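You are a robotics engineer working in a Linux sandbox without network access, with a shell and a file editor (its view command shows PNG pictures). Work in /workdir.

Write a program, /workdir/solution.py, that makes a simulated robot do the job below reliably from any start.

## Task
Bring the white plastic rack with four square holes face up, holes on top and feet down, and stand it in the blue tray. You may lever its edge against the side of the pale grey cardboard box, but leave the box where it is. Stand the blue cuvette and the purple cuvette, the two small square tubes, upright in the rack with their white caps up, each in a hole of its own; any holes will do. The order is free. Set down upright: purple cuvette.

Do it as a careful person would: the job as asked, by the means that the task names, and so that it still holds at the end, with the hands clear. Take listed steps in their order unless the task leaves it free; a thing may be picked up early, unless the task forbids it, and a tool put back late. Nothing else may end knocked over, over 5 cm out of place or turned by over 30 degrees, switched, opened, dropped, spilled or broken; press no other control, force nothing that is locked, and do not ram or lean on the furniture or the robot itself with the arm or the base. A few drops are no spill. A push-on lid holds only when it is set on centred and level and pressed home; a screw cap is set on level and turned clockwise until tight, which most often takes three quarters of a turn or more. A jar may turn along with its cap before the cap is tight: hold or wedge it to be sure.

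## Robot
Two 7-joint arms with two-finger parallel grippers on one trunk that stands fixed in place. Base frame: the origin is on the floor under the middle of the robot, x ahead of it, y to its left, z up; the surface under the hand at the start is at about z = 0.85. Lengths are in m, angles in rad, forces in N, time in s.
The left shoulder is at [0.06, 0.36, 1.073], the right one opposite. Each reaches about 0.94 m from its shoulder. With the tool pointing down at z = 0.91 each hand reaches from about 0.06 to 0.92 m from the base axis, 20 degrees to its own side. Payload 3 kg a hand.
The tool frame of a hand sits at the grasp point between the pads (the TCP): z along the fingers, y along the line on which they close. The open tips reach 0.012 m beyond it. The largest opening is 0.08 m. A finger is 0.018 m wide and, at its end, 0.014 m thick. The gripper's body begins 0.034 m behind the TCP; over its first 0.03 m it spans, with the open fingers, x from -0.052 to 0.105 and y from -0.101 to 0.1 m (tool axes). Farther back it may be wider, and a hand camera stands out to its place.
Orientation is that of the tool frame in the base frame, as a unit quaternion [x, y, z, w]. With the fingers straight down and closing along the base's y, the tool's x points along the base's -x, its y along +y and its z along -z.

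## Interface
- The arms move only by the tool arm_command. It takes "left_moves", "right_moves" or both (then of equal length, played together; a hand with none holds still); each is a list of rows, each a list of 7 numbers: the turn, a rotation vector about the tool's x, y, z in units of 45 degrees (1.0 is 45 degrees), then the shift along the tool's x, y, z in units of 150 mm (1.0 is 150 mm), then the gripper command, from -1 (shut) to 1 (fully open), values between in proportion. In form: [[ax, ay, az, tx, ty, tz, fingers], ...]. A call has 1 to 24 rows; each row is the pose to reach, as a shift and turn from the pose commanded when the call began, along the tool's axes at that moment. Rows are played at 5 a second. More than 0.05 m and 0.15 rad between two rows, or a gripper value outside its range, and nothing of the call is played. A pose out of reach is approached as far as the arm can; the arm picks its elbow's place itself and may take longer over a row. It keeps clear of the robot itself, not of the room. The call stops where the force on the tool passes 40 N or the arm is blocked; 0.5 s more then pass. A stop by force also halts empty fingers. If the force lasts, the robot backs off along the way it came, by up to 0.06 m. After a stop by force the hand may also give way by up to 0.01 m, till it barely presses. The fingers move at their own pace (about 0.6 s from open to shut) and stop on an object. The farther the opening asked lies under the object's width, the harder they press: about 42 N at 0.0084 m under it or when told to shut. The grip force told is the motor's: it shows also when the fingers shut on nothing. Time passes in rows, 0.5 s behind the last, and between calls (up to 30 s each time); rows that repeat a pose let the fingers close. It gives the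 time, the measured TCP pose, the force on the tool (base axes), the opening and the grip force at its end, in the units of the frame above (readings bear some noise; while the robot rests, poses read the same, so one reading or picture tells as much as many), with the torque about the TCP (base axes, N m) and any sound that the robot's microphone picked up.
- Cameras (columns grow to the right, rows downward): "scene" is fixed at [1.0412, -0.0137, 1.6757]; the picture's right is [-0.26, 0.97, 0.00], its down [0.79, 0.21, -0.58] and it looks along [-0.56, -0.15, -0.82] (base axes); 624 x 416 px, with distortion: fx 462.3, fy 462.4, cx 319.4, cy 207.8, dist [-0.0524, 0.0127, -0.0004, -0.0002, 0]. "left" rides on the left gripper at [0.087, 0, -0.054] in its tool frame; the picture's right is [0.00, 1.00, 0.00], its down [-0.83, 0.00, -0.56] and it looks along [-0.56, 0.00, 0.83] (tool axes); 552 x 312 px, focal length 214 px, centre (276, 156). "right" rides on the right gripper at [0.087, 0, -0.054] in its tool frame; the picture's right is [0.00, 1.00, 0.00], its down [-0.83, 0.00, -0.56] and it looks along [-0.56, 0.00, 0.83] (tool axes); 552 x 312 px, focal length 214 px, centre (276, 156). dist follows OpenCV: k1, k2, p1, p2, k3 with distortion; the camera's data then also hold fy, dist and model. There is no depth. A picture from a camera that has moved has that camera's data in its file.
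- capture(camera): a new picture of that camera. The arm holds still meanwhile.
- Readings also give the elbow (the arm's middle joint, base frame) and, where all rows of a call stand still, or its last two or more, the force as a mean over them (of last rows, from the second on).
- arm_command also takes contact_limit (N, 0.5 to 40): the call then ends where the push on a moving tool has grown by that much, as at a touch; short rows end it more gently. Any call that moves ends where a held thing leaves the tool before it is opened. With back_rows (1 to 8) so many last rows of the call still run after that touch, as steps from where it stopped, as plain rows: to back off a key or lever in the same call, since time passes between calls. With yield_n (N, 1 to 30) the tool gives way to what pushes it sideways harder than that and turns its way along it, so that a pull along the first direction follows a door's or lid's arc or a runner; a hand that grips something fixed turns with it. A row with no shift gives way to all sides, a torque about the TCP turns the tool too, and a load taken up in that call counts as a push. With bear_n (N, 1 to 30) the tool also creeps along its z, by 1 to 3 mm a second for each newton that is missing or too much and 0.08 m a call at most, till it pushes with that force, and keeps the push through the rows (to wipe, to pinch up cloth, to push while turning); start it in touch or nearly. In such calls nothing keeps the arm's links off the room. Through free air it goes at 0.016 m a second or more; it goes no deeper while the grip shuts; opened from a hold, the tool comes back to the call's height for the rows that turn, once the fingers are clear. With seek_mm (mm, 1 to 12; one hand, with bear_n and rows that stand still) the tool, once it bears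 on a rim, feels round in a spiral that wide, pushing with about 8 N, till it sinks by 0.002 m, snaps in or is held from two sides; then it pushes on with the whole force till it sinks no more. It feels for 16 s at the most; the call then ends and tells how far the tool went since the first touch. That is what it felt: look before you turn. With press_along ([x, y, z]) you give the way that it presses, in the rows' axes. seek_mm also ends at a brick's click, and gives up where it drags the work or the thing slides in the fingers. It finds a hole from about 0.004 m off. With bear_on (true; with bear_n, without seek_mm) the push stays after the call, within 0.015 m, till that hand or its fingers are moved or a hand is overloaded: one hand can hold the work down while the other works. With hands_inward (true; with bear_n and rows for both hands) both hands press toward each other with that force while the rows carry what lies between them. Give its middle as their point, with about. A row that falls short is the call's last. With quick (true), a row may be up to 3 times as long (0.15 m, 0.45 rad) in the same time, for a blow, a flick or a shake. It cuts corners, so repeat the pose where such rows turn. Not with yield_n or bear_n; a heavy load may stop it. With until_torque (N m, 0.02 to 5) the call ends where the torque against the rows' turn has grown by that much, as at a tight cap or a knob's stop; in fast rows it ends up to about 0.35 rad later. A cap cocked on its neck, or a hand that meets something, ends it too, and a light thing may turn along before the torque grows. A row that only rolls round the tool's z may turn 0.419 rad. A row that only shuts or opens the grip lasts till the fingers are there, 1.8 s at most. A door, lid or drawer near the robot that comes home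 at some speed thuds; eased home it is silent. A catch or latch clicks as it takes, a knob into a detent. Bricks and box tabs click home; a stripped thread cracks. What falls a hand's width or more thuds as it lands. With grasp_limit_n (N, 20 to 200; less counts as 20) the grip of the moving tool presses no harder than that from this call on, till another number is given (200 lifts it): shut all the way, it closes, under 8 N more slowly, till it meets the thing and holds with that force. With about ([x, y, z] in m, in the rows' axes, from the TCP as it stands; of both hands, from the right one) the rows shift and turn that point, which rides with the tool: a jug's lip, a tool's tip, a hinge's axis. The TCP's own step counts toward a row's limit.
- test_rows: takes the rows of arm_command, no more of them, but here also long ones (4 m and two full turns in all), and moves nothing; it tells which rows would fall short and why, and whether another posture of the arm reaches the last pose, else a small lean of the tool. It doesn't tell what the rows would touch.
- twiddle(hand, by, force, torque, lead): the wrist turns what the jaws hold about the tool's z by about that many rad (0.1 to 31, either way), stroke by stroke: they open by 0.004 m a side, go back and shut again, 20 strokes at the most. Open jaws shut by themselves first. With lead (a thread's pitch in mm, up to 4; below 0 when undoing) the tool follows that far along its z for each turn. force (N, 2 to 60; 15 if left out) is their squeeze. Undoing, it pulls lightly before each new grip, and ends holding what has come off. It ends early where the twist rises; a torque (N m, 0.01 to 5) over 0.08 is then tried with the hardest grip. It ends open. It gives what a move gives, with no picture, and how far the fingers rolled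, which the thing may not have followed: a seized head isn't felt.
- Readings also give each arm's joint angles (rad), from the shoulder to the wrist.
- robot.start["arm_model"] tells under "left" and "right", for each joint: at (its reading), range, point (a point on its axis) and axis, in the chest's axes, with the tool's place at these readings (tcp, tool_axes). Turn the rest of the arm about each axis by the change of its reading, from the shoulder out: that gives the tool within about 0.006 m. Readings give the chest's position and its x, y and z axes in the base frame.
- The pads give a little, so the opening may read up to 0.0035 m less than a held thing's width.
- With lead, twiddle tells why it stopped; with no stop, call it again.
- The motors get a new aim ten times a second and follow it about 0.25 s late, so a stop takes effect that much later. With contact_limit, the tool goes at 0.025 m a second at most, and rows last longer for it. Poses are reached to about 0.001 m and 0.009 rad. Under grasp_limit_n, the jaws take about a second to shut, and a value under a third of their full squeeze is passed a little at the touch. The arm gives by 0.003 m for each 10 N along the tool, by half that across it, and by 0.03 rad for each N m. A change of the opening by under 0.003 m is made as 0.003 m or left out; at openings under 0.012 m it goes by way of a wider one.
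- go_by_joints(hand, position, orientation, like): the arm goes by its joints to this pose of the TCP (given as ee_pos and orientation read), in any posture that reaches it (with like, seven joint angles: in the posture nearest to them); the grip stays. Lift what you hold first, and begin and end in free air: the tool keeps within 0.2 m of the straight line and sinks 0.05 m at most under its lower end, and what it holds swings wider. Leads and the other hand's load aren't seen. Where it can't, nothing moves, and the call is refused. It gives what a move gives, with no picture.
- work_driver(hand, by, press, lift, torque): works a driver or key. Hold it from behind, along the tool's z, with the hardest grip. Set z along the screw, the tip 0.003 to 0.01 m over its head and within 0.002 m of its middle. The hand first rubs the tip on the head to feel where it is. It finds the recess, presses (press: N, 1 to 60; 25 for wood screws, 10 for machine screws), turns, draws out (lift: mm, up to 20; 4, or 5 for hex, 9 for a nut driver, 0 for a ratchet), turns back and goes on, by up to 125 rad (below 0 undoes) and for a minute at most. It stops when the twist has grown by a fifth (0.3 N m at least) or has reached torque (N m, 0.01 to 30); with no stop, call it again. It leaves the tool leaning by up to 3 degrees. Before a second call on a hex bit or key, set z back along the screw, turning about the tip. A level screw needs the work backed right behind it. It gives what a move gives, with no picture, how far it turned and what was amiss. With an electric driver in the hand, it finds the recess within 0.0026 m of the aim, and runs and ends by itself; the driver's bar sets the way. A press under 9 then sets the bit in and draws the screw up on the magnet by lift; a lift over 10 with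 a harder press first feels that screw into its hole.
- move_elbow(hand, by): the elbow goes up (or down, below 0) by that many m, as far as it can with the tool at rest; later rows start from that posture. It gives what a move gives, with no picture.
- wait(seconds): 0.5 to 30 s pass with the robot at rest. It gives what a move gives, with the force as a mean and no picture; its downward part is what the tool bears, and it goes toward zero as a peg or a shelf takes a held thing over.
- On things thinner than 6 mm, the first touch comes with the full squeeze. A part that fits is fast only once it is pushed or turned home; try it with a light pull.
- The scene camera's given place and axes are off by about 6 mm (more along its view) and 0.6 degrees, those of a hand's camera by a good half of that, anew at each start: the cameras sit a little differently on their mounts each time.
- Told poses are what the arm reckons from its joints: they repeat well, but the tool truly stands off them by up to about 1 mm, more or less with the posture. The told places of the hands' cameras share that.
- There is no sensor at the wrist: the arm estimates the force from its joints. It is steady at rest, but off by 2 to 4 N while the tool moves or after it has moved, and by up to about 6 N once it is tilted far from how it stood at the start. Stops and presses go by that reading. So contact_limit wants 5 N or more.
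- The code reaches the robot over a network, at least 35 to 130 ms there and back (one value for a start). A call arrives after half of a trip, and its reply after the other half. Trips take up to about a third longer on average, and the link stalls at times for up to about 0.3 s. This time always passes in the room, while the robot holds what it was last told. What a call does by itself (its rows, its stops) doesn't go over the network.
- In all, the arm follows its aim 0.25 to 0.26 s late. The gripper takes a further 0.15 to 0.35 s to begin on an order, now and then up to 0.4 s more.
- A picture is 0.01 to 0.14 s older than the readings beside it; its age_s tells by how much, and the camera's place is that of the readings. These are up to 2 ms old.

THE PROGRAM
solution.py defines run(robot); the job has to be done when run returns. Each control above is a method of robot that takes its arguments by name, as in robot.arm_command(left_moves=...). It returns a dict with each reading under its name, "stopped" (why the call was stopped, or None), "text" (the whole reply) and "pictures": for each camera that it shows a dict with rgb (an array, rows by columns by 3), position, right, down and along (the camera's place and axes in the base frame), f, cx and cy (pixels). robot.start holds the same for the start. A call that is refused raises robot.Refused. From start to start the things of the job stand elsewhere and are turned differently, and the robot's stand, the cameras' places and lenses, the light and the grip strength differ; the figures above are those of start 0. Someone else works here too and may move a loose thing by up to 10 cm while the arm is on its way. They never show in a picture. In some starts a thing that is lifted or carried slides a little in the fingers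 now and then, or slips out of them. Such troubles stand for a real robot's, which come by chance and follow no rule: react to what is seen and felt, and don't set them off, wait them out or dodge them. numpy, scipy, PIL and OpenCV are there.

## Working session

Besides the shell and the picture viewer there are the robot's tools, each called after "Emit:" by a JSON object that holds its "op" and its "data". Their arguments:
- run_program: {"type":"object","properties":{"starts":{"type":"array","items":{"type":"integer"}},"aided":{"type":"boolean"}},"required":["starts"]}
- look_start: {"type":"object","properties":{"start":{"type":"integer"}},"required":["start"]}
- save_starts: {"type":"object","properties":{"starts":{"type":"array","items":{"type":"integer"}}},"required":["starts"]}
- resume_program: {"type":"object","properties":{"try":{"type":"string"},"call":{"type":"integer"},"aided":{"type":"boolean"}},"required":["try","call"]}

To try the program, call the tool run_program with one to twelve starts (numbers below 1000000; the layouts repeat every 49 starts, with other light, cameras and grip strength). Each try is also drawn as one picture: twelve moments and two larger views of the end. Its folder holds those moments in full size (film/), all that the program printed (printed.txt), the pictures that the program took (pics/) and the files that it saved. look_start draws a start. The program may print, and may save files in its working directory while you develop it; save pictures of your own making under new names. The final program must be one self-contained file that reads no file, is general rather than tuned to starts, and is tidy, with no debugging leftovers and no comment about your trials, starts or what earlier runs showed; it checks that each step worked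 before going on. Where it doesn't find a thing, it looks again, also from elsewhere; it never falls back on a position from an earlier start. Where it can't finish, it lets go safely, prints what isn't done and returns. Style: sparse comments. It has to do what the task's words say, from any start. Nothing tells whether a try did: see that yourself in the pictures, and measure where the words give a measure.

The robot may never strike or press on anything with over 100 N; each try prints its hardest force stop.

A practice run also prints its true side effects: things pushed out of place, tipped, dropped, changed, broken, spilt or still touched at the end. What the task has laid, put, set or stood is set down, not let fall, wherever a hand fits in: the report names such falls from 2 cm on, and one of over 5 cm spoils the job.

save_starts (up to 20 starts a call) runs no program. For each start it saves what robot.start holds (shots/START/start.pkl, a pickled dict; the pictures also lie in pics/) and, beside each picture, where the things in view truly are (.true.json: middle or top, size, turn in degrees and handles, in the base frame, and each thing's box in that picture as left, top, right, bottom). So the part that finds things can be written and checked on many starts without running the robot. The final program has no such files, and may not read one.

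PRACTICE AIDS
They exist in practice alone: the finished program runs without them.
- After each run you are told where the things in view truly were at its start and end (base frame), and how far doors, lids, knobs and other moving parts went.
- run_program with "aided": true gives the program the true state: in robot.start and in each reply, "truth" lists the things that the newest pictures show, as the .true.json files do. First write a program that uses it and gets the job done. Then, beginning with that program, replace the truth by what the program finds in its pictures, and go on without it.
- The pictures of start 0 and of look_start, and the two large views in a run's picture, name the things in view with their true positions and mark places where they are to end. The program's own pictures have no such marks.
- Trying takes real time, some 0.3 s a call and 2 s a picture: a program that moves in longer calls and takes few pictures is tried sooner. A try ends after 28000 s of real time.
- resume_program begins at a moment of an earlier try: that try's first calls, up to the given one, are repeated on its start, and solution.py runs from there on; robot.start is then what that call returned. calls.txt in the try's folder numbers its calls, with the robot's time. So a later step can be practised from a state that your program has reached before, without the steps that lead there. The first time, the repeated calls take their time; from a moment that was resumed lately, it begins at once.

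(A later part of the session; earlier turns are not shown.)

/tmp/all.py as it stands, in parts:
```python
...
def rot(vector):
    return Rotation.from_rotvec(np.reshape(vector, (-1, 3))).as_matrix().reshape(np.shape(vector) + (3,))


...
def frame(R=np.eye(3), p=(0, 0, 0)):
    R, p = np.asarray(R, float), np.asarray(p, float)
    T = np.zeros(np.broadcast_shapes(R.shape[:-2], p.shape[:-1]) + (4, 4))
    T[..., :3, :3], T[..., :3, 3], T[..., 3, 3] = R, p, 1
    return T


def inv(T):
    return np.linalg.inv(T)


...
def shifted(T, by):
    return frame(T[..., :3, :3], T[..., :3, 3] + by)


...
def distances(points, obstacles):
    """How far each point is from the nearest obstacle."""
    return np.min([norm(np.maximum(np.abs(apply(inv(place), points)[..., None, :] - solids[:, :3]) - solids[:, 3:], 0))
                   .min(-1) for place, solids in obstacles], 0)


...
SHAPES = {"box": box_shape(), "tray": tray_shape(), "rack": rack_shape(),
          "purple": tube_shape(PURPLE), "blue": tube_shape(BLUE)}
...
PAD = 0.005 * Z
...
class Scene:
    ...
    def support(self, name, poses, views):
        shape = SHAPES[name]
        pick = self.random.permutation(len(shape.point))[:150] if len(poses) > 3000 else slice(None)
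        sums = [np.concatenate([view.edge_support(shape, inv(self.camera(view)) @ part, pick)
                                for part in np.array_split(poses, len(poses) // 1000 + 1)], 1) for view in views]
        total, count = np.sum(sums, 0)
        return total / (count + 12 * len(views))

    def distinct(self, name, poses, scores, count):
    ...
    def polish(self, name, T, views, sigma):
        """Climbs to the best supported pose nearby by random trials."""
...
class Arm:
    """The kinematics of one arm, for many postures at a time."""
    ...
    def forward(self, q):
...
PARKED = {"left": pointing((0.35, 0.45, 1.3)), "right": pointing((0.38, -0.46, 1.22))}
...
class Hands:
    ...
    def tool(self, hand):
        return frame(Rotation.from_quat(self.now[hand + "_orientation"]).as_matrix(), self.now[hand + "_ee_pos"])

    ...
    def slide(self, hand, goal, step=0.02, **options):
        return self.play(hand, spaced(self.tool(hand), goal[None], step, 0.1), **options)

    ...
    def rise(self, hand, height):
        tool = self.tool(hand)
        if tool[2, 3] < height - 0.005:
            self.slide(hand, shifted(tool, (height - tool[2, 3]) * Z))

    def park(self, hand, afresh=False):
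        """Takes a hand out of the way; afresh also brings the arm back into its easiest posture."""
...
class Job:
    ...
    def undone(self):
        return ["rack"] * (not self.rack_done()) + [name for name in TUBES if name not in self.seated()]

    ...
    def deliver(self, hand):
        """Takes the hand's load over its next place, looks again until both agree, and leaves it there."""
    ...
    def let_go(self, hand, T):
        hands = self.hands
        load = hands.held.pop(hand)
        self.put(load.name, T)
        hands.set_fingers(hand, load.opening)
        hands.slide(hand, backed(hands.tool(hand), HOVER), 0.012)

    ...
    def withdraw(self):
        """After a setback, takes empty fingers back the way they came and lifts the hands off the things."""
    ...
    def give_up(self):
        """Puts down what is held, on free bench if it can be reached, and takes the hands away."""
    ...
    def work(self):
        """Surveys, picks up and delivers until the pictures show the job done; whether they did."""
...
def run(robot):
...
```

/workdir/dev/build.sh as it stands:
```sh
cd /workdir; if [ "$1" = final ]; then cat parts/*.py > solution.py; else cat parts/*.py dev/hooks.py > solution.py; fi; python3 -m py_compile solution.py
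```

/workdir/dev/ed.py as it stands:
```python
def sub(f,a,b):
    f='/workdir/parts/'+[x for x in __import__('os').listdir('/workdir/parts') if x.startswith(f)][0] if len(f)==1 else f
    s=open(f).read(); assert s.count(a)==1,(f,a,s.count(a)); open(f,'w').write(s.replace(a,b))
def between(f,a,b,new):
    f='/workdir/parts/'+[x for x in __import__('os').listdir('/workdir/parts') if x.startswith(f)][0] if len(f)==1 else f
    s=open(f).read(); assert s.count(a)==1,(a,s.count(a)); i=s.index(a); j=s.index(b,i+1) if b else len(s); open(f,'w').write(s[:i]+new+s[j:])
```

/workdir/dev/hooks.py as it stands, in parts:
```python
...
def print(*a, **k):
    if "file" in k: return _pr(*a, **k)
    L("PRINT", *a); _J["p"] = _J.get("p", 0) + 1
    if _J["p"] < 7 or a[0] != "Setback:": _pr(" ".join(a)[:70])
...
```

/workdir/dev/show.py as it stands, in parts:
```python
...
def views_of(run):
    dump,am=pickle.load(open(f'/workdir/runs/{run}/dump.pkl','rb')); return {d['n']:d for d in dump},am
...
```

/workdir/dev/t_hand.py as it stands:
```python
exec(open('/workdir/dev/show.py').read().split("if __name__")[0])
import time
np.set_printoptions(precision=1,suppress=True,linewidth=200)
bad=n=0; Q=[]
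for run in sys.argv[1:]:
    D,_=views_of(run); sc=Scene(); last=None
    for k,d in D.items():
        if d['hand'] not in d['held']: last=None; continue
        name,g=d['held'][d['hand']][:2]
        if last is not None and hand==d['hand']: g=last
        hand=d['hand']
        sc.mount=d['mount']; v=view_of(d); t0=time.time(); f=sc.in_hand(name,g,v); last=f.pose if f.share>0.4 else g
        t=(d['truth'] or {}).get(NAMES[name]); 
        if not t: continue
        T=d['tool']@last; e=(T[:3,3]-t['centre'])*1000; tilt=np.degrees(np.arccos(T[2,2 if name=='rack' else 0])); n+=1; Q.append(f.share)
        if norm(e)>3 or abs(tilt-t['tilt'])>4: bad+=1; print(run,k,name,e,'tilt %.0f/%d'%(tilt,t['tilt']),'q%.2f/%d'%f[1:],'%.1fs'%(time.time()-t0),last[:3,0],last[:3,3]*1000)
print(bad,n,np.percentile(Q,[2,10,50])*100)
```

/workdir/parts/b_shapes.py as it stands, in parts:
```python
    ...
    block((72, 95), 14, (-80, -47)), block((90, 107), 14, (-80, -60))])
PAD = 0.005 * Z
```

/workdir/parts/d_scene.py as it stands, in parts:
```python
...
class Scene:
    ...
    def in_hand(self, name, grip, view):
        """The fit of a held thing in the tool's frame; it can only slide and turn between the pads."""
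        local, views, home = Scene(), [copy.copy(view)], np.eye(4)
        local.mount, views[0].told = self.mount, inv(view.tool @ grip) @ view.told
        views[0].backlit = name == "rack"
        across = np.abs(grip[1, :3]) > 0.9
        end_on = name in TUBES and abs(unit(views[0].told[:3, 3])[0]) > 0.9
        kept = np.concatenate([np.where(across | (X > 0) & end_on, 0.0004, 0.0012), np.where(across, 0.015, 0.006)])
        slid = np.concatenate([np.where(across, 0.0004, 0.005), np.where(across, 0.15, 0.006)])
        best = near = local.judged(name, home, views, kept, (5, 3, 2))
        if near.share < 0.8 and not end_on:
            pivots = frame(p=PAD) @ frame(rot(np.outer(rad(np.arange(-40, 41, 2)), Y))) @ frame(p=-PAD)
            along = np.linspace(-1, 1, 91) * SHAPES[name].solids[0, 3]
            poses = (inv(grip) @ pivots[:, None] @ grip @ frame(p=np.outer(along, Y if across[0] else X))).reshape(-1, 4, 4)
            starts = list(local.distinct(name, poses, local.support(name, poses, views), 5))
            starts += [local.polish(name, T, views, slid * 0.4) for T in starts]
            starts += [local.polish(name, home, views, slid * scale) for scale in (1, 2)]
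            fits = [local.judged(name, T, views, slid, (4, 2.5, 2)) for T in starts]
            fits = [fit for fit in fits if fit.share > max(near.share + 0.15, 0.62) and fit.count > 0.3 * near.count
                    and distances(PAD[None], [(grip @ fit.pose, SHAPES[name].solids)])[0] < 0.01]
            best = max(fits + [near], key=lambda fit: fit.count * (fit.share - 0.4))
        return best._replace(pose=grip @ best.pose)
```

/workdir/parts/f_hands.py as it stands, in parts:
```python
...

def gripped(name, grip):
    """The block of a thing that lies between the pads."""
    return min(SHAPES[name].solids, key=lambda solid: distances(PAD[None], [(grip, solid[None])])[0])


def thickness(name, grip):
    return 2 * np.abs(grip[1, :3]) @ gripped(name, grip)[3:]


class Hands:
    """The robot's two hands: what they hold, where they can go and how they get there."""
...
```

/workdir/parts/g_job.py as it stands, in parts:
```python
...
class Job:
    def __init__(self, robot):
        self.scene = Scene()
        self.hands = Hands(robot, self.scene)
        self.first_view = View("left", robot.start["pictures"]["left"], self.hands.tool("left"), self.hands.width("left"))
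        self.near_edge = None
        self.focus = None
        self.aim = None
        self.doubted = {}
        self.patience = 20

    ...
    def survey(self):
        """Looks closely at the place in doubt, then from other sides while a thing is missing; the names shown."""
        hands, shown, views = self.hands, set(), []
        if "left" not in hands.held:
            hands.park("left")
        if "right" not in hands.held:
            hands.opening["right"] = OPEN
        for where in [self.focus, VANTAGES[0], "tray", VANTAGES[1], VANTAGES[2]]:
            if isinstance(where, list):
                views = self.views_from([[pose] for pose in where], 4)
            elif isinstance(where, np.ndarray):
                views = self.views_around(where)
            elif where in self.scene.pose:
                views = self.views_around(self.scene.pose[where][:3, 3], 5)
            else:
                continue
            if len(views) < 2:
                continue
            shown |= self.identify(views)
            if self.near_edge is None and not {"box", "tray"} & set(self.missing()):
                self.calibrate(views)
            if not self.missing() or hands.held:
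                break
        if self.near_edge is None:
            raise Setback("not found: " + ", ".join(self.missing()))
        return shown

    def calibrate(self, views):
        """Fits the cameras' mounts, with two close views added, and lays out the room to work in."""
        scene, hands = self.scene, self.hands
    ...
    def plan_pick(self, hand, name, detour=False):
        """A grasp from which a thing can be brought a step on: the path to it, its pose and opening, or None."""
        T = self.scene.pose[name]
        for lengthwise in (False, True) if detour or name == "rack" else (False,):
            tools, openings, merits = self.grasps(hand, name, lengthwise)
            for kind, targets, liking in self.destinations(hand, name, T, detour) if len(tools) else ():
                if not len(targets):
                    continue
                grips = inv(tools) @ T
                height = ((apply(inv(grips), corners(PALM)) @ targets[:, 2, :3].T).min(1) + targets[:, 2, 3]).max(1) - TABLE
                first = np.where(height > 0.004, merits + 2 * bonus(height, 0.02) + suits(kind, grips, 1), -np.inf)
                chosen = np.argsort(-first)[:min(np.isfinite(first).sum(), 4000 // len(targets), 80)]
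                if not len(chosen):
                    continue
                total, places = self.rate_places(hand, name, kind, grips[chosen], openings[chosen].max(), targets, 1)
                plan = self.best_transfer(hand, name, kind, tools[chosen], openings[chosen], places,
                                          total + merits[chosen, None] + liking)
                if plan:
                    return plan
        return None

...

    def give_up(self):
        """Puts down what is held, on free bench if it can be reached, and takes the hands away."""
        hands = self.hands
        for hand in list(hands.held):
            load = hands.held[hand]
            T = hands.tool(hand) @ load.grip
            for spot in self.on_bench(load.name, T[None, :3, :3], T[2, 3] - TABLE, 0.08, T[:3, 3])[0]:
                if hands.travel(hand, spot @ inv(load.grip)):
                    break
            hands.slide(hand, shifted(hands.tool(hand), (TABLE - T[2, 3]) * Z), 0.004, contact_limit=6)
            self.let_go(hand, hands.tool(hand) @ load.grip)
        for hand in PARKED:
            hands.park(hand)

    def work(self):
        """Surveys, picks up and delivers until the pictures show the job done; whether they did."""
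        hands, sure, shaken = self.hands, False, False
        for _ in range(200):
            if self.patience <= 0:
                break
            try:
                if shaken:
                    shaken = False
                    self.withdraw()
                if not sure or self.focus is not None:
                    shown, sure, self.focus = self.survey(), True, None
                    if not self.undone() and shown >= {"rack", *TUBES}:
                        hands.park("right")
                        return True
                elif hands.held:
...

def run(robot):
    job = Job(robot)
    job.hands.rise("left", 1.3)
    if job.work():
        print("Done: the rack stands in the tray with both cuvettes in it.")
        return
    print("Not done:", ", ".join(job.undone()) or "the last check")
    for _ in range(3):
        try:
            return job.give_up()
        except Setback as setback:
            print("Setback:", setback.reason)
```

View /tmp/m.png

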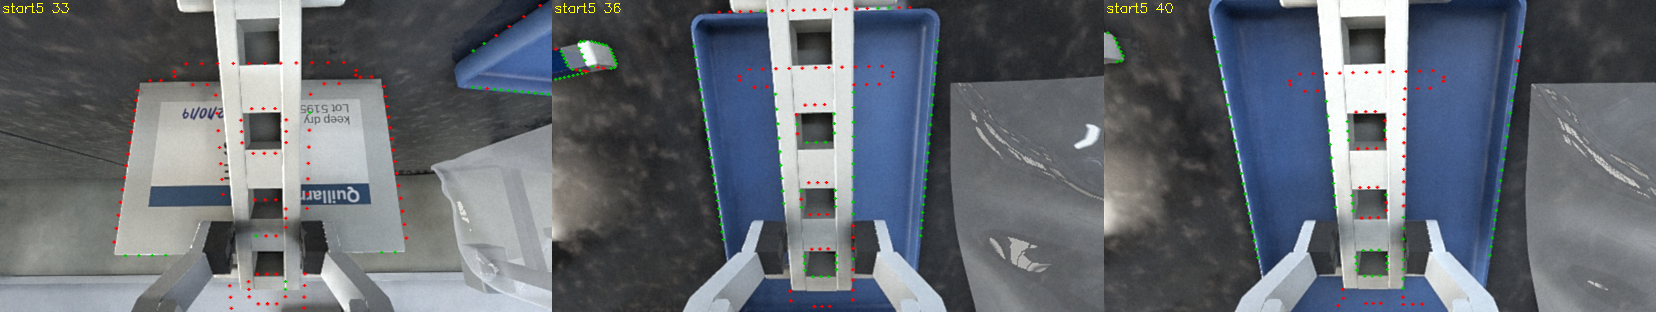

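```bash
cd /workdir; export OMP_NUM_THREADS=1; cat > /tmp/e.py <<'E'
exec(open('dev/ed.py').read())
between('d','            pivots = frame(p=PAD)','            fits = [local.judged','''            steps = self.random.normal(size=(24000, 6)) * (1, 0, 1, 0, 0.12, 0) * self.random.uniform(0.3, 2, (24000, 1))
            steps[:, :3] = self.random.uniform(-1, 1, (24000, 3)) * (SHAPES[name].solids[0, 3:] + 0.008) * ~across
            poses = inv(frame(p=-PAD) @ grip) @ frame(rot(steps[:, 3:])) @ frame(grip[:3, :3]) @ frame(p=steps[:, :3])
            starts = [local.polish(name, T, views, slid * 0.5)
                      for T in local.distinct(name, poses, local.support(name, poses, views), 8)]
            starts.append(local.polish(name, home, views, slid))
''')
sub('d','''            steps = self.random.normal(size=(24000, 6)) * (1, 0, 1, 0, 0.12, 0) * self.random.uniform(0.3, 2, (24000, 1))
            steps[:, :3] = self.random.uniform(-1, 1, (24000, 3)) * (SHAPES[name].solids[0, 3:] + 0.008) * ~across
            poses = inv(frame(p=-PAD) @ grip) @ frame(rot(steps[:, 3:])) @ frame(grip[:3, :3]) @ frame(p=steps[:, :3])
''','''            count = 20000 if name == "rack" else 3000
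            turns = rot(np.outer(self.random.laplace(0, 0.12, count), Y)) @ grip[:3, :3]
            pinched = self.random.uniform(-1, 1, (count, 3, 1)) * ((gripped(name, grip)[3:] + 0.008) * ~across)[:, None]
            poses = inv(grip) @ frame(turns, PAD - (turns @ (gripped(name, grip)[:3, None] + pinched))[..., 0])
''')
sub('f','''def gripped(name, grip):
    """The block of a thing that lies between the pads."""
    return min(SHAPES[name].solids, key=lambda solid: distances(PAD[None], [(grip, solid[None])])[0])


def thickness(name, grip):
    return 2 * np.abs(grip[1, :3]) @ gripped(name, grip)[3:]


''','')
sub('b','''PAD = 0.005 * Z
''','''PAD = 0.005 * Z


def gripped(name, grip):
    """The block of a thing that lies between the pads."""
    return min(SHAPES[name].solids, key=lambda solid: distances(PAD[None], [(grip, solid[None])])[0])


def thickness(name, grip):
    return 2 * np.abs(grip[1, :3]) @ gripped(name, grip)[3:]
''')
sub('g','''            if not len(targets):
                continue
            merits, places = (a[0]''','''            if not len(targets) or self.patience <= 0 and kind != "bench":
                continue
            merits, places = (a[0]''')
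between('g','    def give_up(self):','    def work(self):','''    def give_up(self):
        """Puts what is held down on the bench, at worst right where it is, and takes the hands away."""
        hands = self.hands
        for planned in (True, True, False, False):
            try:
                for hand in list(hands.held):
                    if planned:
                        self.withdraw()
                        self.deliver(hand)
                    else:
                        hands.slide(hand, shifted(hands.tool(hand), -0.4 * Z), 0.004, contact_limit=8)
                        self.let_go(hand, hands.tool(hand) @ hands.held[hand].grip)
                for hand in PARKED:
                    hands.park(hand)
                return
            except Setback as setback:
                print("Setback:", setback.reason)

''')
between('g','def run(robot):',None,'''def run(robot):
    job = Job(robot)
    if job.work():
        print("Done: the rack stands in the tray with both cuvettes in it.")
    else:
        job.give_up()
        print("Not done:", ", ".join(job.undone()) or "the last check")
''')
sub('g','''        hands, sure, shaken = self.hands, False, False
        for _ in range(200):
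            if self.patience <= 0:
                break
            try:
''','''        hands, sure, shaken = self.hands, False, False
        while self.patience > 0:
            self.patience -= 0.1
            try:
''')
sub('g','''        if "left" not in hands.held:
            hands.park("left")
        if "right" not in hands.held:
            hands.opening''','''        if self.near_edge is None:
            hands.rise("left", PARKED["left"][2, 3])
        if "left" not in hands.held:
            hands.park("left")
        if "right" not in hands.held:
            hands.opening''')
sub('g','self.patience = 20','self.patience = 24')
E
python3 /tmp/e.py;  (python3 dev/t_hand.py 009_start7 009_start38 009_start6 009_start13 | cut -c1-150 >/tmp/a.txt) & python3 dev/t_hand.py 007_start0 008_start1 008_start2 008_start3 008_start4 008_start5 | cut -c1-150 | tail -20; wait; cat /tmp/a.txt; sh dev/build.sh
```

```text
007_start0 68 blue [ 0.3 -0.3 -3.5] tilt 2/3 q0.61/17 0.0s [ 0.9  0.  -0.4] [-15.9  -0.1  18.1]
007_start0 166 purple [-0.3  0.   3.7] tilt 57/89 q0.83/32 0.5s [-0.8  0.  -0.5] [17.4 -1.1 29.5]
007_start0 267 purple [-7.5 -0.5 35.3] tilt 90/89 q0.07/8 0.0s [ 1.   0.  -0.3] [-15.2  -0.   13.2]
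008_start5 138 purple [-0.2 -6.1 -0.9] tilt 90/89 q0.83/22 0.0s [ 0.9  0.  -0.4] [-15.4  -0.4  18.8]
008_start5 141 purple [-0.5  0.3 -4.1] tilt 1/0 q0.88/23 0.0s [ 0.9  0.  -0.4] [-15.5  -0.6  18.7]
008_start5 143 purple [-0.5  0.5 -3.9] tilt 1/2 q0.84/25 0.0s [ 0.9  0.  -0.4] [-15.5  -0.8  18.5]
6 148 [26.9 44.8 79.4]
0 141 [54.  64.5 82.1]
```

Emit:
{"op": "run_program", "data": {"starts": [38,26,11,41,23,0,2,5], "aided": true}}

```text
start 38: the program ran to its end; ended at 304 s after 222 calls; force stops 0; side effects: none; picture: runs/010_start38/film.png
truly, at the start (base frame, m): cuvette rack middle [0.724, -0.312, 0.86], turned 127.0 degrees; coupon tray top [0.668, -0.06, 0.854], turned 80.0 degrees; blue cuvette middle [0.56, -0.124, 0.856], turned 180.0 degrees; purple cuvette middle [0.58, -0.244, 0.856], turned 180.0 degrees; prism spectrometer telescope middle [0.781, 0.29, 1.041], turned to 0.0 degrees (shut 0.0, open 70.0); blue specimen tray middle [0.668, -0.06, 0.858], turned 80.0 degrees; spectrometer cover middle [0.906, 0.297, 0.997], its own corners [[1.105, 0.551, 0.906], [0.716, 0.385, 0.854], [0.617, 0.114, 0.85], [1.2, 0.215, 0.85]], 42% lying open; box of spare lamps middle [0.851, -0.2, 0.91], turned -90.0 degrees
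truly, at the end (base frame, m): cuvette rack middle [0.655, -0.055, 0.864], turned 80.0 degrees; coupon tray top [0.668, -0.06, 0.854], turned 80.0 degrees; blue cuvette middle [0.658, -0.038, 0.883], turned -100.0 degrees; purple cuvette middle [0.646, -0.106, 0.883], turned 170.0 degrees; cream dust cover middle [0.172, -0.684, 0.919], its own corners [[0.414, -0.49, 0.845], [-0.073, -0.497, 0.839], [-0.038, -0.911, 0.868], [0.379, -0.897, 0.85]], 54% lying open
truly, parts that move: prism spectrometer telescope turns from 0 (shut) to 70 (open) degrees: 0 at the start, 0 to 0 on the way, 0 at the end
Setback: no place for the rack is in reach
Setback: the rack has left the fingers
Setback: the rack is not seen where it was
Done: the rack stands in the tray with both cuvettes in it.

start 26: the program ran to its end; ended at 294 s after 197 calls; force stops 0; side effects: none; picture: runs/010_start26/film.png
truly, at the start (base frame, m): cuvette rack middle [0.64, -0.071, 0.864], turned -80.0 degrees; coupon tray top [0.633, -0.107, 0.854], turned 84.0 degrees; blue cuvette middle [0.51, -0.124, 0.856], turned 180.0 degrees; purple cuvette middle [0.53, -0.244, 0.856], turned 180.0 degrees
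truly, at the end (base frame, m): cuvette rack middle [0.612, -0.119, 0.864], turned 87.0 degrees; coupon tray top [0.628, -0.105, 0.854], turned 86.0 degrees; blue cuvette middle [0.614, -0.068, 0.883], turned 177.0 degrees; purple cuvette middle [0.608, -0.169, 0.883], turned -92.0 degrees
truly, parts that move: prism spectrometer telescope turns from 0 (shut) to 70 (open) degrees: 0 at the start, 0 to 0 on the way, 0 at the end
Setback: the rack has left the fingers
Setback: the rack has left the fingers
Done: the rack stands in the tray with both cuvettes in it.

start 11: the program ran to its end; ended at 275 s after 199 calls; force stops 0; side effects: none; picture: runs/010_start11/film.png
truly, at the start (base frame, m): cuvette rack middle [0.677, -0.318, 0.86], turned 135.0 degrees; coupon tray top [0.617, -0.067, 0.854], turned -85.0 degrees; blue cuvette middle [0.51, -0.124, 0.856], turned -180.0 degrees; purple cuvette middle [0.53, -0.244, 0.856], turned -180.0 degrees; prism spectrometer telescope middle [0.731, 0.29, 1.041], turned to 0.0 degrees (shut 0.0, open 70.0); blue specimen tray middle [0.617, -0.067, 0.858], turned -85.0 degrees; spectrometer cover middle [0.855, 0.297, 0.997], its own corners [[1.054, 0.551, 0.906], [0.666, 0.385, 0.854], [0.567, 0.115, 0.85], [1.15, 0.215, 0.85]], 42% lying open; box of spare lamps middle [0.801, -0.2, 0.91], turned -90.0 degrees
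truly, at the end (base frame, m): cuvette rack middle [0.602, -0.064, 0.864], turned -85.0 degrees; coupon tray top [0.617, -0.067, 0.854], turned -85.0 degrees; blue cuvette middle [0.598, -0.013, 0.883], turned -85.0 degrees; purple cuvette middle [0.604, -0.081, 0.883], turned 95.0 degrees
truly, parts that move: prism spectrometer telescope turns from 0 (shut) to 70 (open) degrees: 0 at the start, 0 to 0 on the way, 0 at the end
Setback: the arm was stopped: stopped in row 21 (right hand): the arm 
Done: the rack stands in the tray with both cuvettes in it.

start 41: the program ran to its end; ended at 344 s after 282 calls; force stops 0; side effects: none; picture: runs/010_start41/film.png
truly, at the start (base frame, m): cuvette rack middle [0.674, -0.302, 0.86], turned 140.0 degrees; coupon tray top [0.624, -0.055, 0.854], turned 77.0 degrees; blue cuvette middle [0.51, -0.124, 0.856], turned -180.0 degrees; purple cuvette middle [0.53, -0.244, 0.856], turned -180.0 degrees; prism spectrometer telescope middle [0.731, 0.29, 1.041], turned to 0.0 degrees (shut 0.0, open 70.0); spectrometer cover middle [0.855, 0.297, 0.997], its own corners [[1.054, 0.551, 0.906], [0.666, 0.385, 0.854], [0.567, 0.115, 0.85], [1.15, 0.215, 0.85]], 42% lying open; blue specimen tray middle [0.624, -0.055, 0.858], turned 77.0 degrees
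truly, at the end (base frame, m): cuvette rack middle [0.6, -0.087, 0.864], turned -104.0 degrees; coupon tray top [0.622, -0.065, 0.854], turned 76.0 degrees; blue cuvette middle [0.51, -0.124, 0.856], turned -180.0 degrees; purple cuvette middle [0.53, -0.244, 0.856], turned -180.0 degrees
truly, parts that move: prism spectrometer telescope turns from 0 (shut) to 70 (open) degrees: 0 at the start, 0 to 0 on the way, 0 at the end
Setback: the left hand cannot take the rack
Setback: the hand met something on its way
Setback: no place for the rack is in reach
Setback: no place for the rack is in reach
Setback: no place for the rack is in reach
Setback: no place for the rack is in reach
Not done: purple, blue

start 23: the program ran to its end; ended at 268 s after 183 calls; force stops 0; side effects: none; picture: runs/010_start23/film.png
truly, at the start (base frame, m): cuvette rack middle [0.631, -0.18, 0.937], turned -166.0 degrees; coupon tray top [0.576, -0.114, 0.854], turned -88.0 degrees; blue cuvette middle [0.46, -0.124, 0.856], turned 180.0 degrees; purple cuvette middle [0.48, -0.244, 0.856], turned 180.0 degrees; prism spectrometer telescope middle [0.681, 0.29, 1.041], turned to 0.0 degrees (shut 0.0, open 70.0); blue specimen tray middle [0.576, -0.114, 0.858], turned -88.0 degrees
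truly, at the end (base frame, m): cuvette rack middle [0.561, -0.13, 0.864], turned 92.0 degrees; coupon tray top [0.576, -0.114, 0.854], turned -88.0 degrees; blue cuvette middle [0.558, -0.078, 0.883], turned -177.0 degrees; purple cuvette middle [0.562, -0.147, 0.883], turned -88.0 degrees; prism spectrometer telescope middle [0.681, 0.29, 1.041], turned to 0.0 degrees (shut 0.0, open 70.0)
truly, parts that move: prism spectrometer telescope turns from 0 (shut) to 70 (open) degrees: 0 at the start, 0 to 0 on the way, 0 at the end
Done: the rack stands in the tray with both cuvettes in it.

start 0: the program ran to its end; ended at 217 s after 149 calls; force stops 0; side effects: none; picture: runs/010_start0/film.png
truly, at the start (base frame, m): cuvette rack middle [0.698, -0.2, 0.923], turned 180.0 degrees; coupon tray top [0.657, -0.015, 0.854], turned 175.0 degrees; blue cuvette middle [0.51, -0.124, 0.856], turned -180.0 degrees; purple cuvette middle [0.53, -0.244, 0.856], turned -180.0 degrees; prism spectrometer telescope middle [0.731, 0.29, 1.041], turned to 0.0 degrees (shut 0.0, open 70.0); blue specimen tray middle [0.657, -0.015, 0.858], turned 175.0 degrees
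truly, at the end (base frame, m): cuvette rack middle [0.643, -0.013, 0.864], turned 175.0 degrees; coupon tray top [0.657, -0.015, 0.854], turned 175.0 degrees; blue cuvette middle [0.593, -0.009, 0.883], turned 85.0 degrees; purple cuvette middle [0.661, -0.014, 0.883], turned 84.0 degrees
truly, parts that move: prism spectrometer telescope turns from 0 (shut) to 70 (open) degrees: 0 at the start, 0 to 0 on the way, 0 at the end
Done: the rack stands in the tray with both cuvettes in it.

start 2: the program ran to its end; ended at 347 s after 250 calls; force stops 0; side effects: none; picture: runs/010_start2/film.png
truly, at the start (base frame, m): cuvette rack middle [0.698, -0.2, 0.923], turned 180.0 degrees; coupon tray top [0.477, 0.014, 0.854], turned 1.0 degrees; blue cuvette middle [0.51, -0.124, 0.856], turned -180.0 degrees; purple cuvette middle [0.53, -0.244, 0.856], turned -180.0 degrees; prism spectrometer telescope middle [0.731, 0.29, 1.041], turned to 0.0 degrees (shut 0.0, open 70.0); blue specimen tray middle [0.477, 0.014, 0.858], turned 1.0 degrees; spectrometer cover middle [0.855, 0.297, 0.997], its own corners [[1.054, 0.551, 0.906], [0.666, 0.385, 0.854], [0.567, 0.115, 0.85], [1.15, 0.215, 0.85]], 42% lying open
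truly, at the end (base frame, m): cuvette rack middle [0.478, 0.014, 0.864], turned -179.0 degrees; coupon tray top [0.477, 0.014, 0.854], turned 1.0 degrees; blue cuvette middle [0.53, 0.015, 0.883], turned -178.0 degrees; purple cuvette middle [0.494, 0.015, 0.883], turned 91.0 degrees
truly, parts that move: prism spectrometer telescope turns from 0 (shut) to 70 (open) degrees: 0 at the start, 0 to 0 on the way, 0 at the end
Setback: the blue is not seen where it was
Setback: the hand met something on its way
Setback: the blue has left the fingers
Setback: the blue is no longer over its hole
Done: the rack stands in the tray with both cuvettes in it.

start 5: the program ran to its end; ended at 222 s after 169 calls; force stops 0; side effects: none; picture: runs/010_start5/film.png
truly, at the start (base frame, m): cuvette rack middle [0.694, -0.193, 0.922], turned 180.0 degrees; coupon tray top [0.623, 0.016, 0.854], turned -9.0 degrees; blue cuvette middle [0.51, -0.124, 0.856], turned -180.0 degrees; purple cuvette middle [0.53, -0.244, 0.856], turned -180.0 degrees; prism spectrometer telescope middle [0.731, 0.29, 1.041], turned to 0.0 degrees (shut 0.0, open 70.0); blue specimen tray middle [0.623, 0.016, 0.858], turned -9.0 degrees; spectrometer cover middle [0.855, 0.297, 0.997], its own corners [[1.055, 0.551, 0.906], [0.666, 0.385, 0.854], [0.567, 0.115, 0.85], [1.15, 0.215, 0.85]], 42% lying open
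truly, at the end (base frame, m): cuvette rack middle [0.624, 0.021, 0.864], turned 170.0 degrees; coupon tray top [0.624, 0.025, 0.854], turned -9.0 degrees; blue cuvette middle [0.574, 0.031, 0.883], turned 171.0 degrees; purple cuvette middle [0.64, 0.017, 0.883], turned -10.0 degrees
truly, parts that move: prism spectrometer telescope turns from 0 (shut) to 70 (open) degrees: 0 at the start, 0 to 0 on the way, 0 at the end
Setback: the purple has left the fingers
Done: the rack stands in the tray with both cuvettes in it.
```

```bash
cd /workdir; cat > dev/lg.sh <<'E'
# lg.sh RUN before after : log around setbacks
grep -v -E "arm_command (right|left) \{'(contact_limit': 9|grasp_limit_n': [0-9]+)\}.*\[\]$" /workdir/runs/$1/log.txt | sed -E "s/the force on the tool changed by as much as was asked; the commanded pose now lies on the row's line, as far along as the tool got/touch/; s/\(1 is at the shoulder\)//g; s/arm_command //; s/-0\.00/0/g; s/ 0\.00/ 0/g; s/ +/ /g; s/(row [0-9]+)(, [0-9]+)+/\1../" | grep -m ${4:-99} -B${2:-4} -A${3:-2} "Setback" | cut -c1-${W:-210}
E
sh dev/lg.sh 010_start41 12 6 3
```

```text
 17.1 c015 seek blue 4v (510.5 -124.6 856.3|x -0.01 1.00 0 z 0 0 1.00) q0.93/230 ERR[ 0.5 -0.6 0.3] tilt89 
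 17.1 c015 identify 4v missing [] box:0.97/322 tray:0.97/403 rack:0.93/325 ERR[1. 0.5 0.2] tilt180 purple:0.87/232 ERR[ 0.9 -0.3 0.2] tilt89 blue:0.94/230 ERR[ 0.4 -0.6 0.2] tilt89 undone ['rack', 'purple', 'bl
 29.2 c021 calibrate [-0.4 -2.7 1.2 3. 0.8 -3. ] [ 0.1 -0.9 -2.4 2.8 -4.4 8.3] 
 29.2 c022 plan_pick right rack at (673.9 -302.0 860.2|x -0.77 0.64 0 z 0 0 -1.00) tool (635.7 -270.3 865.6|x 0.72 -0.60 0.34 z 0.26 -0.22 -0.94) grip (44.9 0.0 21.9|x -0.94 0 -0.34 z -0.34 0 0.94) open 0.050 
 34.4 c024 refit rack d[ 0.4 -0.1 -0.1] r[-0. -0. -0.1] q0.80/57 ERR[ 0.4 -0.1 0.1] tilt180 
 43.5 c031 in_hand rack (44.3 -0.5 21.9|x -0.94 0 -0.34 z -0.34 0 0.94) d[-0.4 -0.5 -0.2] r[-0.1 0.2 0.1] q0.82/34 ERR[-0.1 0.6 -0.6] tilt180 
 43.5 c032 plan_place right air (501.0 -280.0 980.0|x 0 0 1.00 z 0 1.00 0) tool (500.4 -285.6 1029.1|x 0 -0.34 -0.94 z 0 0.94 -0.34) top 1.029 
 50.1 c035 in_hand rack (43.0 0.1 22.5|x -0.94 0 -0.35 z -0.35 0 0.94) d[-1.3 0.6 0.6] r[ 0.1 -0.5 0. ] q0.67/26 ERR[0.3 1.6 0.7] tilt90 [1.3s]
 50.1 c036 plan_pick left rack at (501.3 -279.4 981.7|x 0 0 1.00 z 0 1.00 0) tool (501.2 -274.5 999.6|x 0 -0.18 0.98 z 0 -0.98 -0.18) grip (-16.7 -0.0 8.0|x 0.98 0 -0.17 z -0.17 0 -0.98) open 0.050 
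 58.9 c039 in_hand rack (8.5 0.0 -13.4|x -0.93 0 0.36 z 0.36 0 0.93) d[-34.5 -0.1 -35.9] r[ 0.2 41.1 0. ] q0.86/18 ERR[ -1.1 -21.1 45.3] tilt90 [1.5s]
 58.9 c040 in_hand rack (8.5 0.0 -13.4|x -0.93 0 0.36 z 0.36 -0.01 0.93) d[-0. -0. -0.] r[ 0. 0. -0.] q0.85/18 ERR[ -1.1 -21.1 45.3] tilt90 
 58.9 c040 plan_pick left rack at (500.9 -301.1 1026.3|x 0 0.65 0.76 z 0.01 0.76 -0.65) NONE 
 58.9 c040 PRINT Setback: the left hand cannot take the rack
 75.0 c048 in_hand rack (8.3 0.0 -13.9|x -0.94 0 0.35 z 0.35 -0.01 0.94) d[-0.2 0. -0.5] r[ 0. -0.3 -0. ] q0.83/18 ERR[34.3 8.4 35.2] tilt160 
 78.3 c051 in_hand rack (8.0 0.0 -14.6|x -0.94 0 0.35 z 0.35 -0.01 0.94) d[-0.3 0. -0.8] r[ 0. -0. -0.] q0.84/16 ERR[ 8.9 34.7 36.1] tilt160 
 81.6 c054 in_hand rack (35.6 -0.6 20.8|x -0.95 0 -0.33 z -0.33 -0.01 0.95) d[27.6 -0.7 35.4] r[ 0.1 -39.5 -0.2] q0.90/28 ERR[-6.1 6.6 1.8] tilt160 [1.6s]
 81.6 c054 identify 3v missing [] box:0.00/15 tray:0.94/89 purple:0.87/34 ERR[0.2 0.2 0.1] tilt89 blue:0.80/13 ERR[0.2 0.3 0.1] tilt89 undone ['rack', 'purple', 'blue'] 
 81.6 c055 plan_place right air (501.0 -200.0 980.0|x 0 0 1.00 z 0 1.00 0) tool (500.5 -208.0 1020.4|x 0 -0.33 -0.95 z -0.01 0.95 -0.33) top 1.020 
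 88.0 c057 in_hand rack (35.5 -0.5 20.3|x -0.94 0 -0.33 z -0.33 -0.01 0.94) d[-0.1 0.2 -0.5] r[-0. -0.2 0.1] q0.61/28 ERR[0.3 1.4 8.8] tilt89 [1.5s]
 88.0 c058 plan_pick left rack at (501.3 -201.6 980.8|x 0 0 1.00 z 0 1.00 0) tool (501.3 -197.1 982.9|x 0 -0.43 0.90 z 0 -0.90 -0.43) grip (0.0 0.0 5.0|x 0.91 0 -0.42 z -0.42 0 -0.91) open 0.050 
 96.7 c061 in_hand rack (35.8 -0.8 20.2|x -0.94 0 -0.33 z -0.33 -0.01 0.94) d[ 0.3 -0.4 -0.1] r[-0. 0.1 0. ] q0.65/28 ERR[0.4 1.3 8.3] tilt89 [1.4s]
 112.2 c070 in_hand rack (-6.3 0.4 16.3|x 0.87 0 -0.50 z -0.50 0 -0.87) d[-6.2 0.4 10.9] r[-0. 4.8 -0.2] q0.75/29 ERR[-0.3 -6. -2. ] tilt89 [1.5s]
 112.2 c071 plan_place left tray (604.3 -66.3 864.0|x -0.23 -0.97 0 z 0 0 1.00) tool (601.5 -79.5 910.0|x -0.20 -0.84 -0.50 z 0.11 0.48 -0.87) top 1.013 
 118.5 c073 in_hand rack (-6.3 0.6 17.0|x 0.87 0 -0.50 z -0.50 0.01 -0.87) d[0. 0.2 0.7] r[ 0.3 0.1 -0.1] q0.70/29 ERR[-0.2 3.3 -7. ] tilt5 [1.6s]
 118.5 c073 refit tray d[2.6 9.4 0.8] r[-0.4 0. -0.6] q0.80/32 ERR[0.9 9.4 0.7] tilt0 
 118.5 c074 plan_place left tray (606.8 -56.6 864.0|x -0.24 -0.97 0.01 z 0 0.01 1.00) tool (604.1 -70.2 910.7|x -0.21 -0.84 -0.49 z 0.11 0.48 -0.87) top 0.981 
 122.7 c076 in_hand rack (-6.7 0.6 17.6|x 0.87 0 -0.50 z -0.50 0.01 -0.87) d[-0.4 -0. 0.6] r[ 0.1 -0.1 0. ] q0.64/29 ERR[-0.1 3. -7.2] tilt5 [1.4s]
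 122.7 c076 refit tray d[ 0.2 -0.1 -0. ] r[ 0. -0. 0.1] q0.87/29 ERR[1.1 9.3 0.7] tilt0 
 127.8 c080 in_hand rack (-52.7 0.6 16.6|x 0.87 0 -0.49 z -0.49 0 -0.87) d[-46. -0. -1.] r[-0. -0.5 0.3] q0.76/18 ERR[ 9.7 41.9 16.1] tilt5 [1.6s]
 127.8 c081 left {'contact_limit': 9} z0.8700 w0.0320 24.8 [-1.3, -1.3, -0.1] ["stopped in row 9 (left hand): touch"]
 132.0 c081 PRINT Setback: the hand met something on its way
 133.2 c082 way_to NONE (539.2 -87.6 980.0|x -0.97 -0.26 0 z 0 0 -1.00) q[-1.2 -0.9 0.6 2.3 0.5 1.7 -0.8] 
 133.2 c082 way_to NONE (482.4 -102.8 1050.0|x -0.97 -0.26 0 z 0 0 -1.00) q[-1.2 -0.9 0.6 2.3 0.5 1.7 -0.8] 
 133.2 c083 test: right hand would fall short: row 20.. (row 20: the arm would meet the other arm; short by 0.012 m and 0.017 rad; no clear posture reaches the last
 133.2 c083 way_to NONE (401.2 -124.6 1150.0|x -0.97 -0.26 0 z 0 0 -1.00) q[-1.2 -0.9 0.6 2.3 0.5 1.7 -0.8] 
 133.2 c083 way_to NONE (586.7 -135.1 980.0|x -0.26 -0.97 0 z 0 0 -1.00) q[-1.2 -0.9 0.6 2.3 0.5 1.7 -0.8] 
 133.2 c083 way_to NONE (571.5 -191.9 1050.0|x -0.26 -0.97 0 z 0 0 -1.00) q[-1.2 -0.9 0.6 2.3 0.5 1.7 -0.8] 
--
 146.8 c098 way_to NONE (500.9 2.1 1050.0|x -0.82 0.57 0 z 0 0 -1.00) q[ 0.1 -0.2 0.1 2.1 0. 1.2 -1.1] 
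 146.8 c099 test: right hand would fall short: row 21.. (row 21: the arm would meet the other arm; short by 06 m and 0.017 rad; no clear posture reaches the last pos
 146.8 c099 way_to NONE (432.1 50.2 1150.0|x -0.82 0.57 0 z 0 0 -1.00) q[ 0.1 -0.2 0.1 2.1 0. 1.2 -1.1] 
 153.3 c106 test: right hand would fall short: row 15.. (row 15: the arm would meet the other arm; short by 0.014 m and 0.087 rad; another postu
 153.3 c106 way_to NONE (620.0 -360.0 1170.0|x 0 -1.00 0 z 0 0 -1.00) q[ 0. 0. 0.6 1.7 -0. 1.4 1.5] 
 153.3 c107 test: right hand would fall short: row 21.. (row 21: the arm would meet the other arm; short by 05 m and 1.676 rad; another posture of the arm reaches th
 153.3 c107 way_to NONE (740.0 -170.0 1170.0|x 0.94 -0.34 0 z 0 0 -1.00) q[ 0. 0. 0.6 1.7 -0. 1.4 1.5] 
 153.3 c107 seek box 2v none 
 153.3 c107 seek tray 2v (625.3 -65.1 858.0|x -0.24 -0.97 0 z 0 0 1.00) q0.50/204 ERR[ 3.3 -0.1 0. ] tilt0 
 153.3 c107 seek purple 2v none 
 153.3 c107 seek blue 2v (660.9 36.6 858.9|x 0.96 -0.01 -0.29 z 0.04 -0.99 0.15) q0.40/110 ERR[150.9 160.6 2.9] tilt89 
 153.3 c107 identify 2v missing ['purple', 'blue'] box:0.41/189 tray:0.29/204 undone ['rack', 'purple', 'blue'] 
 153.3 c107 PRINT Setback: no place for the rack is in reach
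 158.2 c110 test: right hand would fall short: row 21.. (row 21: the arm would meet the other arm; short by 09 m and 0.052 rad; no clear posture reaches the last pos
 158.2 c110 way_to NONE (470.0 -170.0 1200.0|x -1.00 0 0 z 0 0 -1.00) q[ 0.1 0. 0.6 1.6 -0. 1.5 1.5] 
 159.6 c114 test: right hand would fall short: row 3.. (row 3: the arm would meet the other arm; short
 159.6 c114 way_to NONE (620.0 -360.0 1170.0|x 0 -1.00 0 z 0 0 -1.00) q[ 0.1 0. 0.6 1.7 -0. 1.4 1.5] 
 159.6 c115 test: right hand would fall short: row 21.. (row 21: the arm would meet the other arm; short by 05 m and 1.693 rad; another posture of the arm reaches th
 159.6 c115 way_to NONE (740.0 -170.0 1170.0|x 0.94 -0.34 0 z 0 0 -1.00) q[ 0.1 0. 0.6 1.7 -0. 1.4 1.5] 
```

```bash
cd /workdir; sh dev/lg.sh 010_start38 6 3; echo; W=330 sh dev/lg.sh 010_start11 5 2
```

```text
 63.9 c047 way_to NONE (662.6 -96.2 904.6|x -0.14 -0.87 -0.47 z 0.08 0.46 -0.88) q[0.5 0.7 0.5 1.5 1.4 0.5 1.2] 
 63.9 c048 plan_place left tray (653.6 -57.0 864.0|x -0.17 -0.98 0 z 0.01 0 1.00) tool (650.4 -78.8 904.6|x -0.14 -0.87 -0.47 z 0.08 0.46 -0.88) top 0.998 
 69.8 c050 in_hand rack (-16.3 0.5 14.1|x 0.89 0.01 -0.47 z -0.47 -0.01 -0.89) d[ 1. 0.1 -0.5] r[ 0.1 -0.1 -0.1] q0.66/24 ERR[-0.7 0.5 -1.9] tilt3 [1.5s]
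 69.8 c050 refit tray d[-0.7 7.1 1.7] r[ 0.1 -0.8 0.6] q0.90/28 ERR[-0.4 7.5 1.4] tilt0 
 69.8 c051 plan_place left bench (591.7 -370.0 860.0|x -0.50 0.87 0 z 0 0 1.00) tool (580.7 -352.2 901.0|x -0.45 0.76 -0.47 z 0.23 -0.41 -0.89) top 0.936 
 78.4 c054 in_hand rack (-70.0 -0.9 20.2|x 0.88 0.01 -0.47 z -0.47 -0.01 -0.88) d[-53.7 -1.5 6.1] r[0.2 0.2 0.1] q0.81/20 ERR[ 25.7 -43.5 16.7] tilt3 [1.5s]
 78.4 c054 PRINT Setback: no place for the rack is in reach
 81.1 c055 PRINT Setback: the rack has left the fingers
 81.1 c056 left {} z0.9746 w0.0500 0.0 [1.8, 2.2, -1.3] ['heard: thud']
 96.6 c068 seek rack 3v (588.9 -362.3 859.9|x -0.49 0.87 0 z 0 0 1.00) q0.93/389 ERR[-0.1 -0.3 -0.1] tilt0 [2.4s]
 96.6 c068 identify 3v missing [] box:0.97/89 tray:0.96/152 purple:0.93/172 ERR[-0.2 0.4 0.4] tilt89 blue:0.93/115 ERR[0. 1.2 0.4] tilt89 rack:0.93/388 ERR[-0.1 -0.3 -0.1] tilt0 undone ['rack', 'purple', 'blue'
 96.6 c069 plan_pick right rack at (588.9 -362.3 859.9|x -0.49 0.87 0 z 0 0 1.00) tool (588.9 -362.3 864.9|x 0.49 -0.87 0 z 0 0 -1.00) grip (0.0 -0.0 5.0|x -1.00 0 0 z 0 0 -1.00) open 0.050 
 100.8 c071 refit rack d[-1.6 0.5 0. ] r[ 0. 0. -0.3] q0.02/128 ERR[55.3 15.2 -0.1] tilt0 
 100.8 c071 seek rack 1v (504.0 -248.0 881.4|x 0.48 -0.82 0.30 z 0.53 0 -0.85) q0.78/26 ERR[-28. 129. 21.4] tilt0 
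 100.8 c071 PRINT Setback: the rack is not seen where it was
 111.8 c081 seek rack 3v (530.9 -377.0 859.7|x -0.48 0.88 0 z 0 0 1.00) q0.93/397 ERR[-1.1 -0. -0.3] tilt0 [2.1s]
 111.8 c081 identify 3v missing [] box:0.97/84 tray:0.91/153 purple:0.91/172 ERR[-0.2 0.2 0.5] tilt89 blue:0.94/122 ERR[-0.2 0.7 0.4] tilt89 rack:0.93/396 ERR[-1.1 -0. -0.3] tilt0 undone ['rack', 'purple', 'blu
 111.8 c082 plan_pick right rack at (530.9 -377.0 859.7|x -0.48 0.88 0 z 0 0 1.00) tool (530.9 -377.0 864.7|x 0.48 -0.88 0 z 0 0 -1.00) grip (0.0 0.0 5.0|x -1.00 0 0 z 0 0 -1.00) open 0.050 

 190.2 c138 plan_pick right blue at (542.1 -368.4 856.6|x 0 1.00 0 z 0 0 1.00) tool (542.1 -344.8 866.1|x 0 -0.71 0.71 z 0 -0.71 -0.71) grip (10.0 -0.0 23.3|x -0.71 0 -0.71 z 0.71 0 -0.71) open 0.031 
 193.8 c140 refit blue d[0.1 0.8 0. ] r[-0. 0. -0.4] q0.93/52 ERR[0.2 0.4 0.7] tilt89 
 202.1 c146 in_hand blue (11.0 0.5 22.3|x -0.71 0 -0.70 z 0.70 0 -0.71) d[ 0.8 0.5 -0.5] r[-0. 0.2 0.1] q0.84/33 ERR[-0. 0.2 1.1] tilt89 
 202.1 c147 plan_place right bench (542.0 -370.0 876.0|x 0 0 1.00 z 0 -1.00 0) tool (542.4 -378.1 934.6|x 0 -0.70 -0.71 z 0 0.71 -0.70) top 0.965 
 202.1 c148 right {} z0.9600 w0.0122 30.1 [0.4, 2.8, 0.1] ['the right forearm leant on something, up to 91 N', 'stops so far: 1', 'stopped in row 21 (right hand): the arm was blocked; the commanded pose is now the measured one']
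 207.0 c148 PRINT Setback: the arm was stopped: stopped in row 21 (right hand): the arm was blocked; the commanded pose is now the measured one
 207.0 c150 right {} z0.9794 w0.0122 29.6 [1.8, 0.9, -0.7] ['the right forearm leant on something, up to 69 N', 'stops so far: 1']
 210.9 c151 right {} z0.9792 w0.0122 30.3 [-0.2, 0.3, 1.5] ['stops so far: 1']
```

```bash
cd /workdir; export OMP_NUM_THREADS=1; cat > /tmp/d.py <<'E'
exec(open('/workdir/dev/show.py').read().split("if __name__")[0])
np.set_printoptions(precision=2,suppress=True,linewidth=200)
D,am=views_of('010_start11'); arm=Arm(am['right'],frame(p=(0,0,1.073)))
print(arm.limits.T)
for k,d in D.items():
    if 120<k<170:
        q=d['q']['right']; T,p,_=arm.forward(q[None]); print(k,q,'tool',T[0,:3,3],'elbow',p[0,3],'wrist',p[0,4],p[0,6])
E
python3 /tmp/d.py; grep -E "c1[23][0-9] (plan|ident)" runs/010_start11/log.txt | cut -c1-200; grep -E "^ *(14[7-9]|15[01])\b" runs/010_start11/calls.txt | cut -c1-250; ls runs/010_start11 runs/010_start11/film; ls runs/010_start11/pics | wc -l; grep -l "leant" runs/*/log.txt
```

```text
[[-2.86 -1.73 -2.86  0.55 -2.86 -0.58 -3.65]
 [ 2.86  1.73  2.86  3.04  2.86  3.12  2.08]]
129 [-0.81  0.85  1.52  2.1  -0.94  1.2   0.89] tool [ 0.54 -0.08  0.98] elbow [ 0.28 -0.48  1.28] wrist [ 0.5  -0.16  1.19] [ 0.54 -0.08  1.08]
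132 [-0.86  1.04  1.56  2.   -1.08  1.35 -0.23] tool [ 0.59 -0.13  0.98] elbow [ 0.3  -0.51  1.23] wrist [ 0.54 -0.21  1.19] [ 0.59 -0.13  1.08]
135 [-0.67  1.17  1.53  1.72 -1.18  1.47 -1.33] tool [ 0.65 -0.11  0.98] elbow [ 0.34 -0.48  1.19] wrist [ 0.61 -0.19  1.19] [ 0.65 -0.11  1.08]
140 [-0.85  0.81  1.33  2.19 -1.34  1.72 -0.42] tool [ 0.54 -0.31  0.91] elbow [ 0.28 -0.49  1.28] wrist [ 0.51 -0.22  1.11] [ 0.54 -0.23  0.98]
146 [-0.95  0.8   1.34  2.24 -1.38  1.68 -0.45] tool [ 0.54 -0.34  0.9 ] elbow [ 0.26 -0.51  1.28] wrist [ 0.51 -0.25  1.1 ] [ 0.54 -0.27  0.97]
152 [-2.    0.7   1.93  2.56 -0.78  1.02  0.23] tool [ 0.48 -0.4   0.98] elbow [ 0.05 -0.56  1.33] wrist [ 0.4  -0.44  1.19] [ 0.48 -0.4   1.08]
155 [-1.79  0.87  1.73  2.36 -0.95  1.19 -0.81] tool [ 0.53 -0.44  0.98] elbow [ 0.09 -0.61  1.29] wrist [ 0.45 -0.49  1.19] [ 0.53 -0.44  1.08]
158 [-1.51  1.02  1.62  2.14 -1.07  1.33 -1.77] tool [ 0.59 -0.43  0.98] elbow [ 0.16 -0.62  1.24] wrist [ 0.52 -0.47  1.19] [ 0.59 -0.42  1.08]
161 [-1.33  1.33  1.43  1.69 -0.55  1.61 -1.83] tool [ 0.61 -0.43  0.93] elbow [ 0.21 -0.64  1.14] wrist [ 0.6  -0.6   1.09] [ 0.64 -0.5   1.  ]
165 [-1.32  1.35  1.4   1.69 -0.56  1.58 -1.85] tool [ 0.61 -0.44  0.91] elbow [ 0.22 -0.64  1.13] wrist [ 0.6  -0.6   1.07] [ 0.64 -0.5   0.98]
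169 [-1.27  1.33  1.41  1.52 -0.55  1.69 -1.89] tool [ 0.63 -0.47  0.94] elbow [ 0.23 -0.63  1.13] wrist [ 0.62 -0.63  1.1 ] [ 0.66 -0.53  1.01]
 190.2 c135 identify 3v missing [] box:0.97/99 tray:0.98/282 rack:0.88/356 ERR[ 0.9 -0.1 -0.4] tilt0 blue:0.00/0 ERR[ 0.1 -0.4  0.6] tilt89 purple:0.83/123 ERR[0.3 0.2 0.1] tilt0 undone ['blue'] 
 190.2 c138 plan_pick right blue at (542.1 -368.4 856.6|x 0.00 1.00 0.00 z -0.00 -0.00 1.00) tool (542.1 -344.8 866.1|x -0.00 -0.71 0.71 z -0.00 -0.71 -0.71) grip (10.0 -0.0 23.3|x -0.71 0.00 -0.71 z 
147 202.3 s test_rows
148 207.0 s arm_command
149 207.1 s test_rows
150 210.9 s arm_command
151 211.6 s arm_command
runs/010_start11:
calls.txt
dump.pkl
film
film.png
log.txt
pics
printed.txt
solution.py

runs/010_start11/film:
00_0s.png
01_23s.png
02_45s.png
03_63s.png
04_82s.png
05_103s.png
06_123s.png
07_145s.png
08_170s.png
09_201s.png
10_235s.png
11_275s.png
98
runs/009_start38/log.txt
runs/010_start11/log.txt
runs/010_start2/log.txt
```

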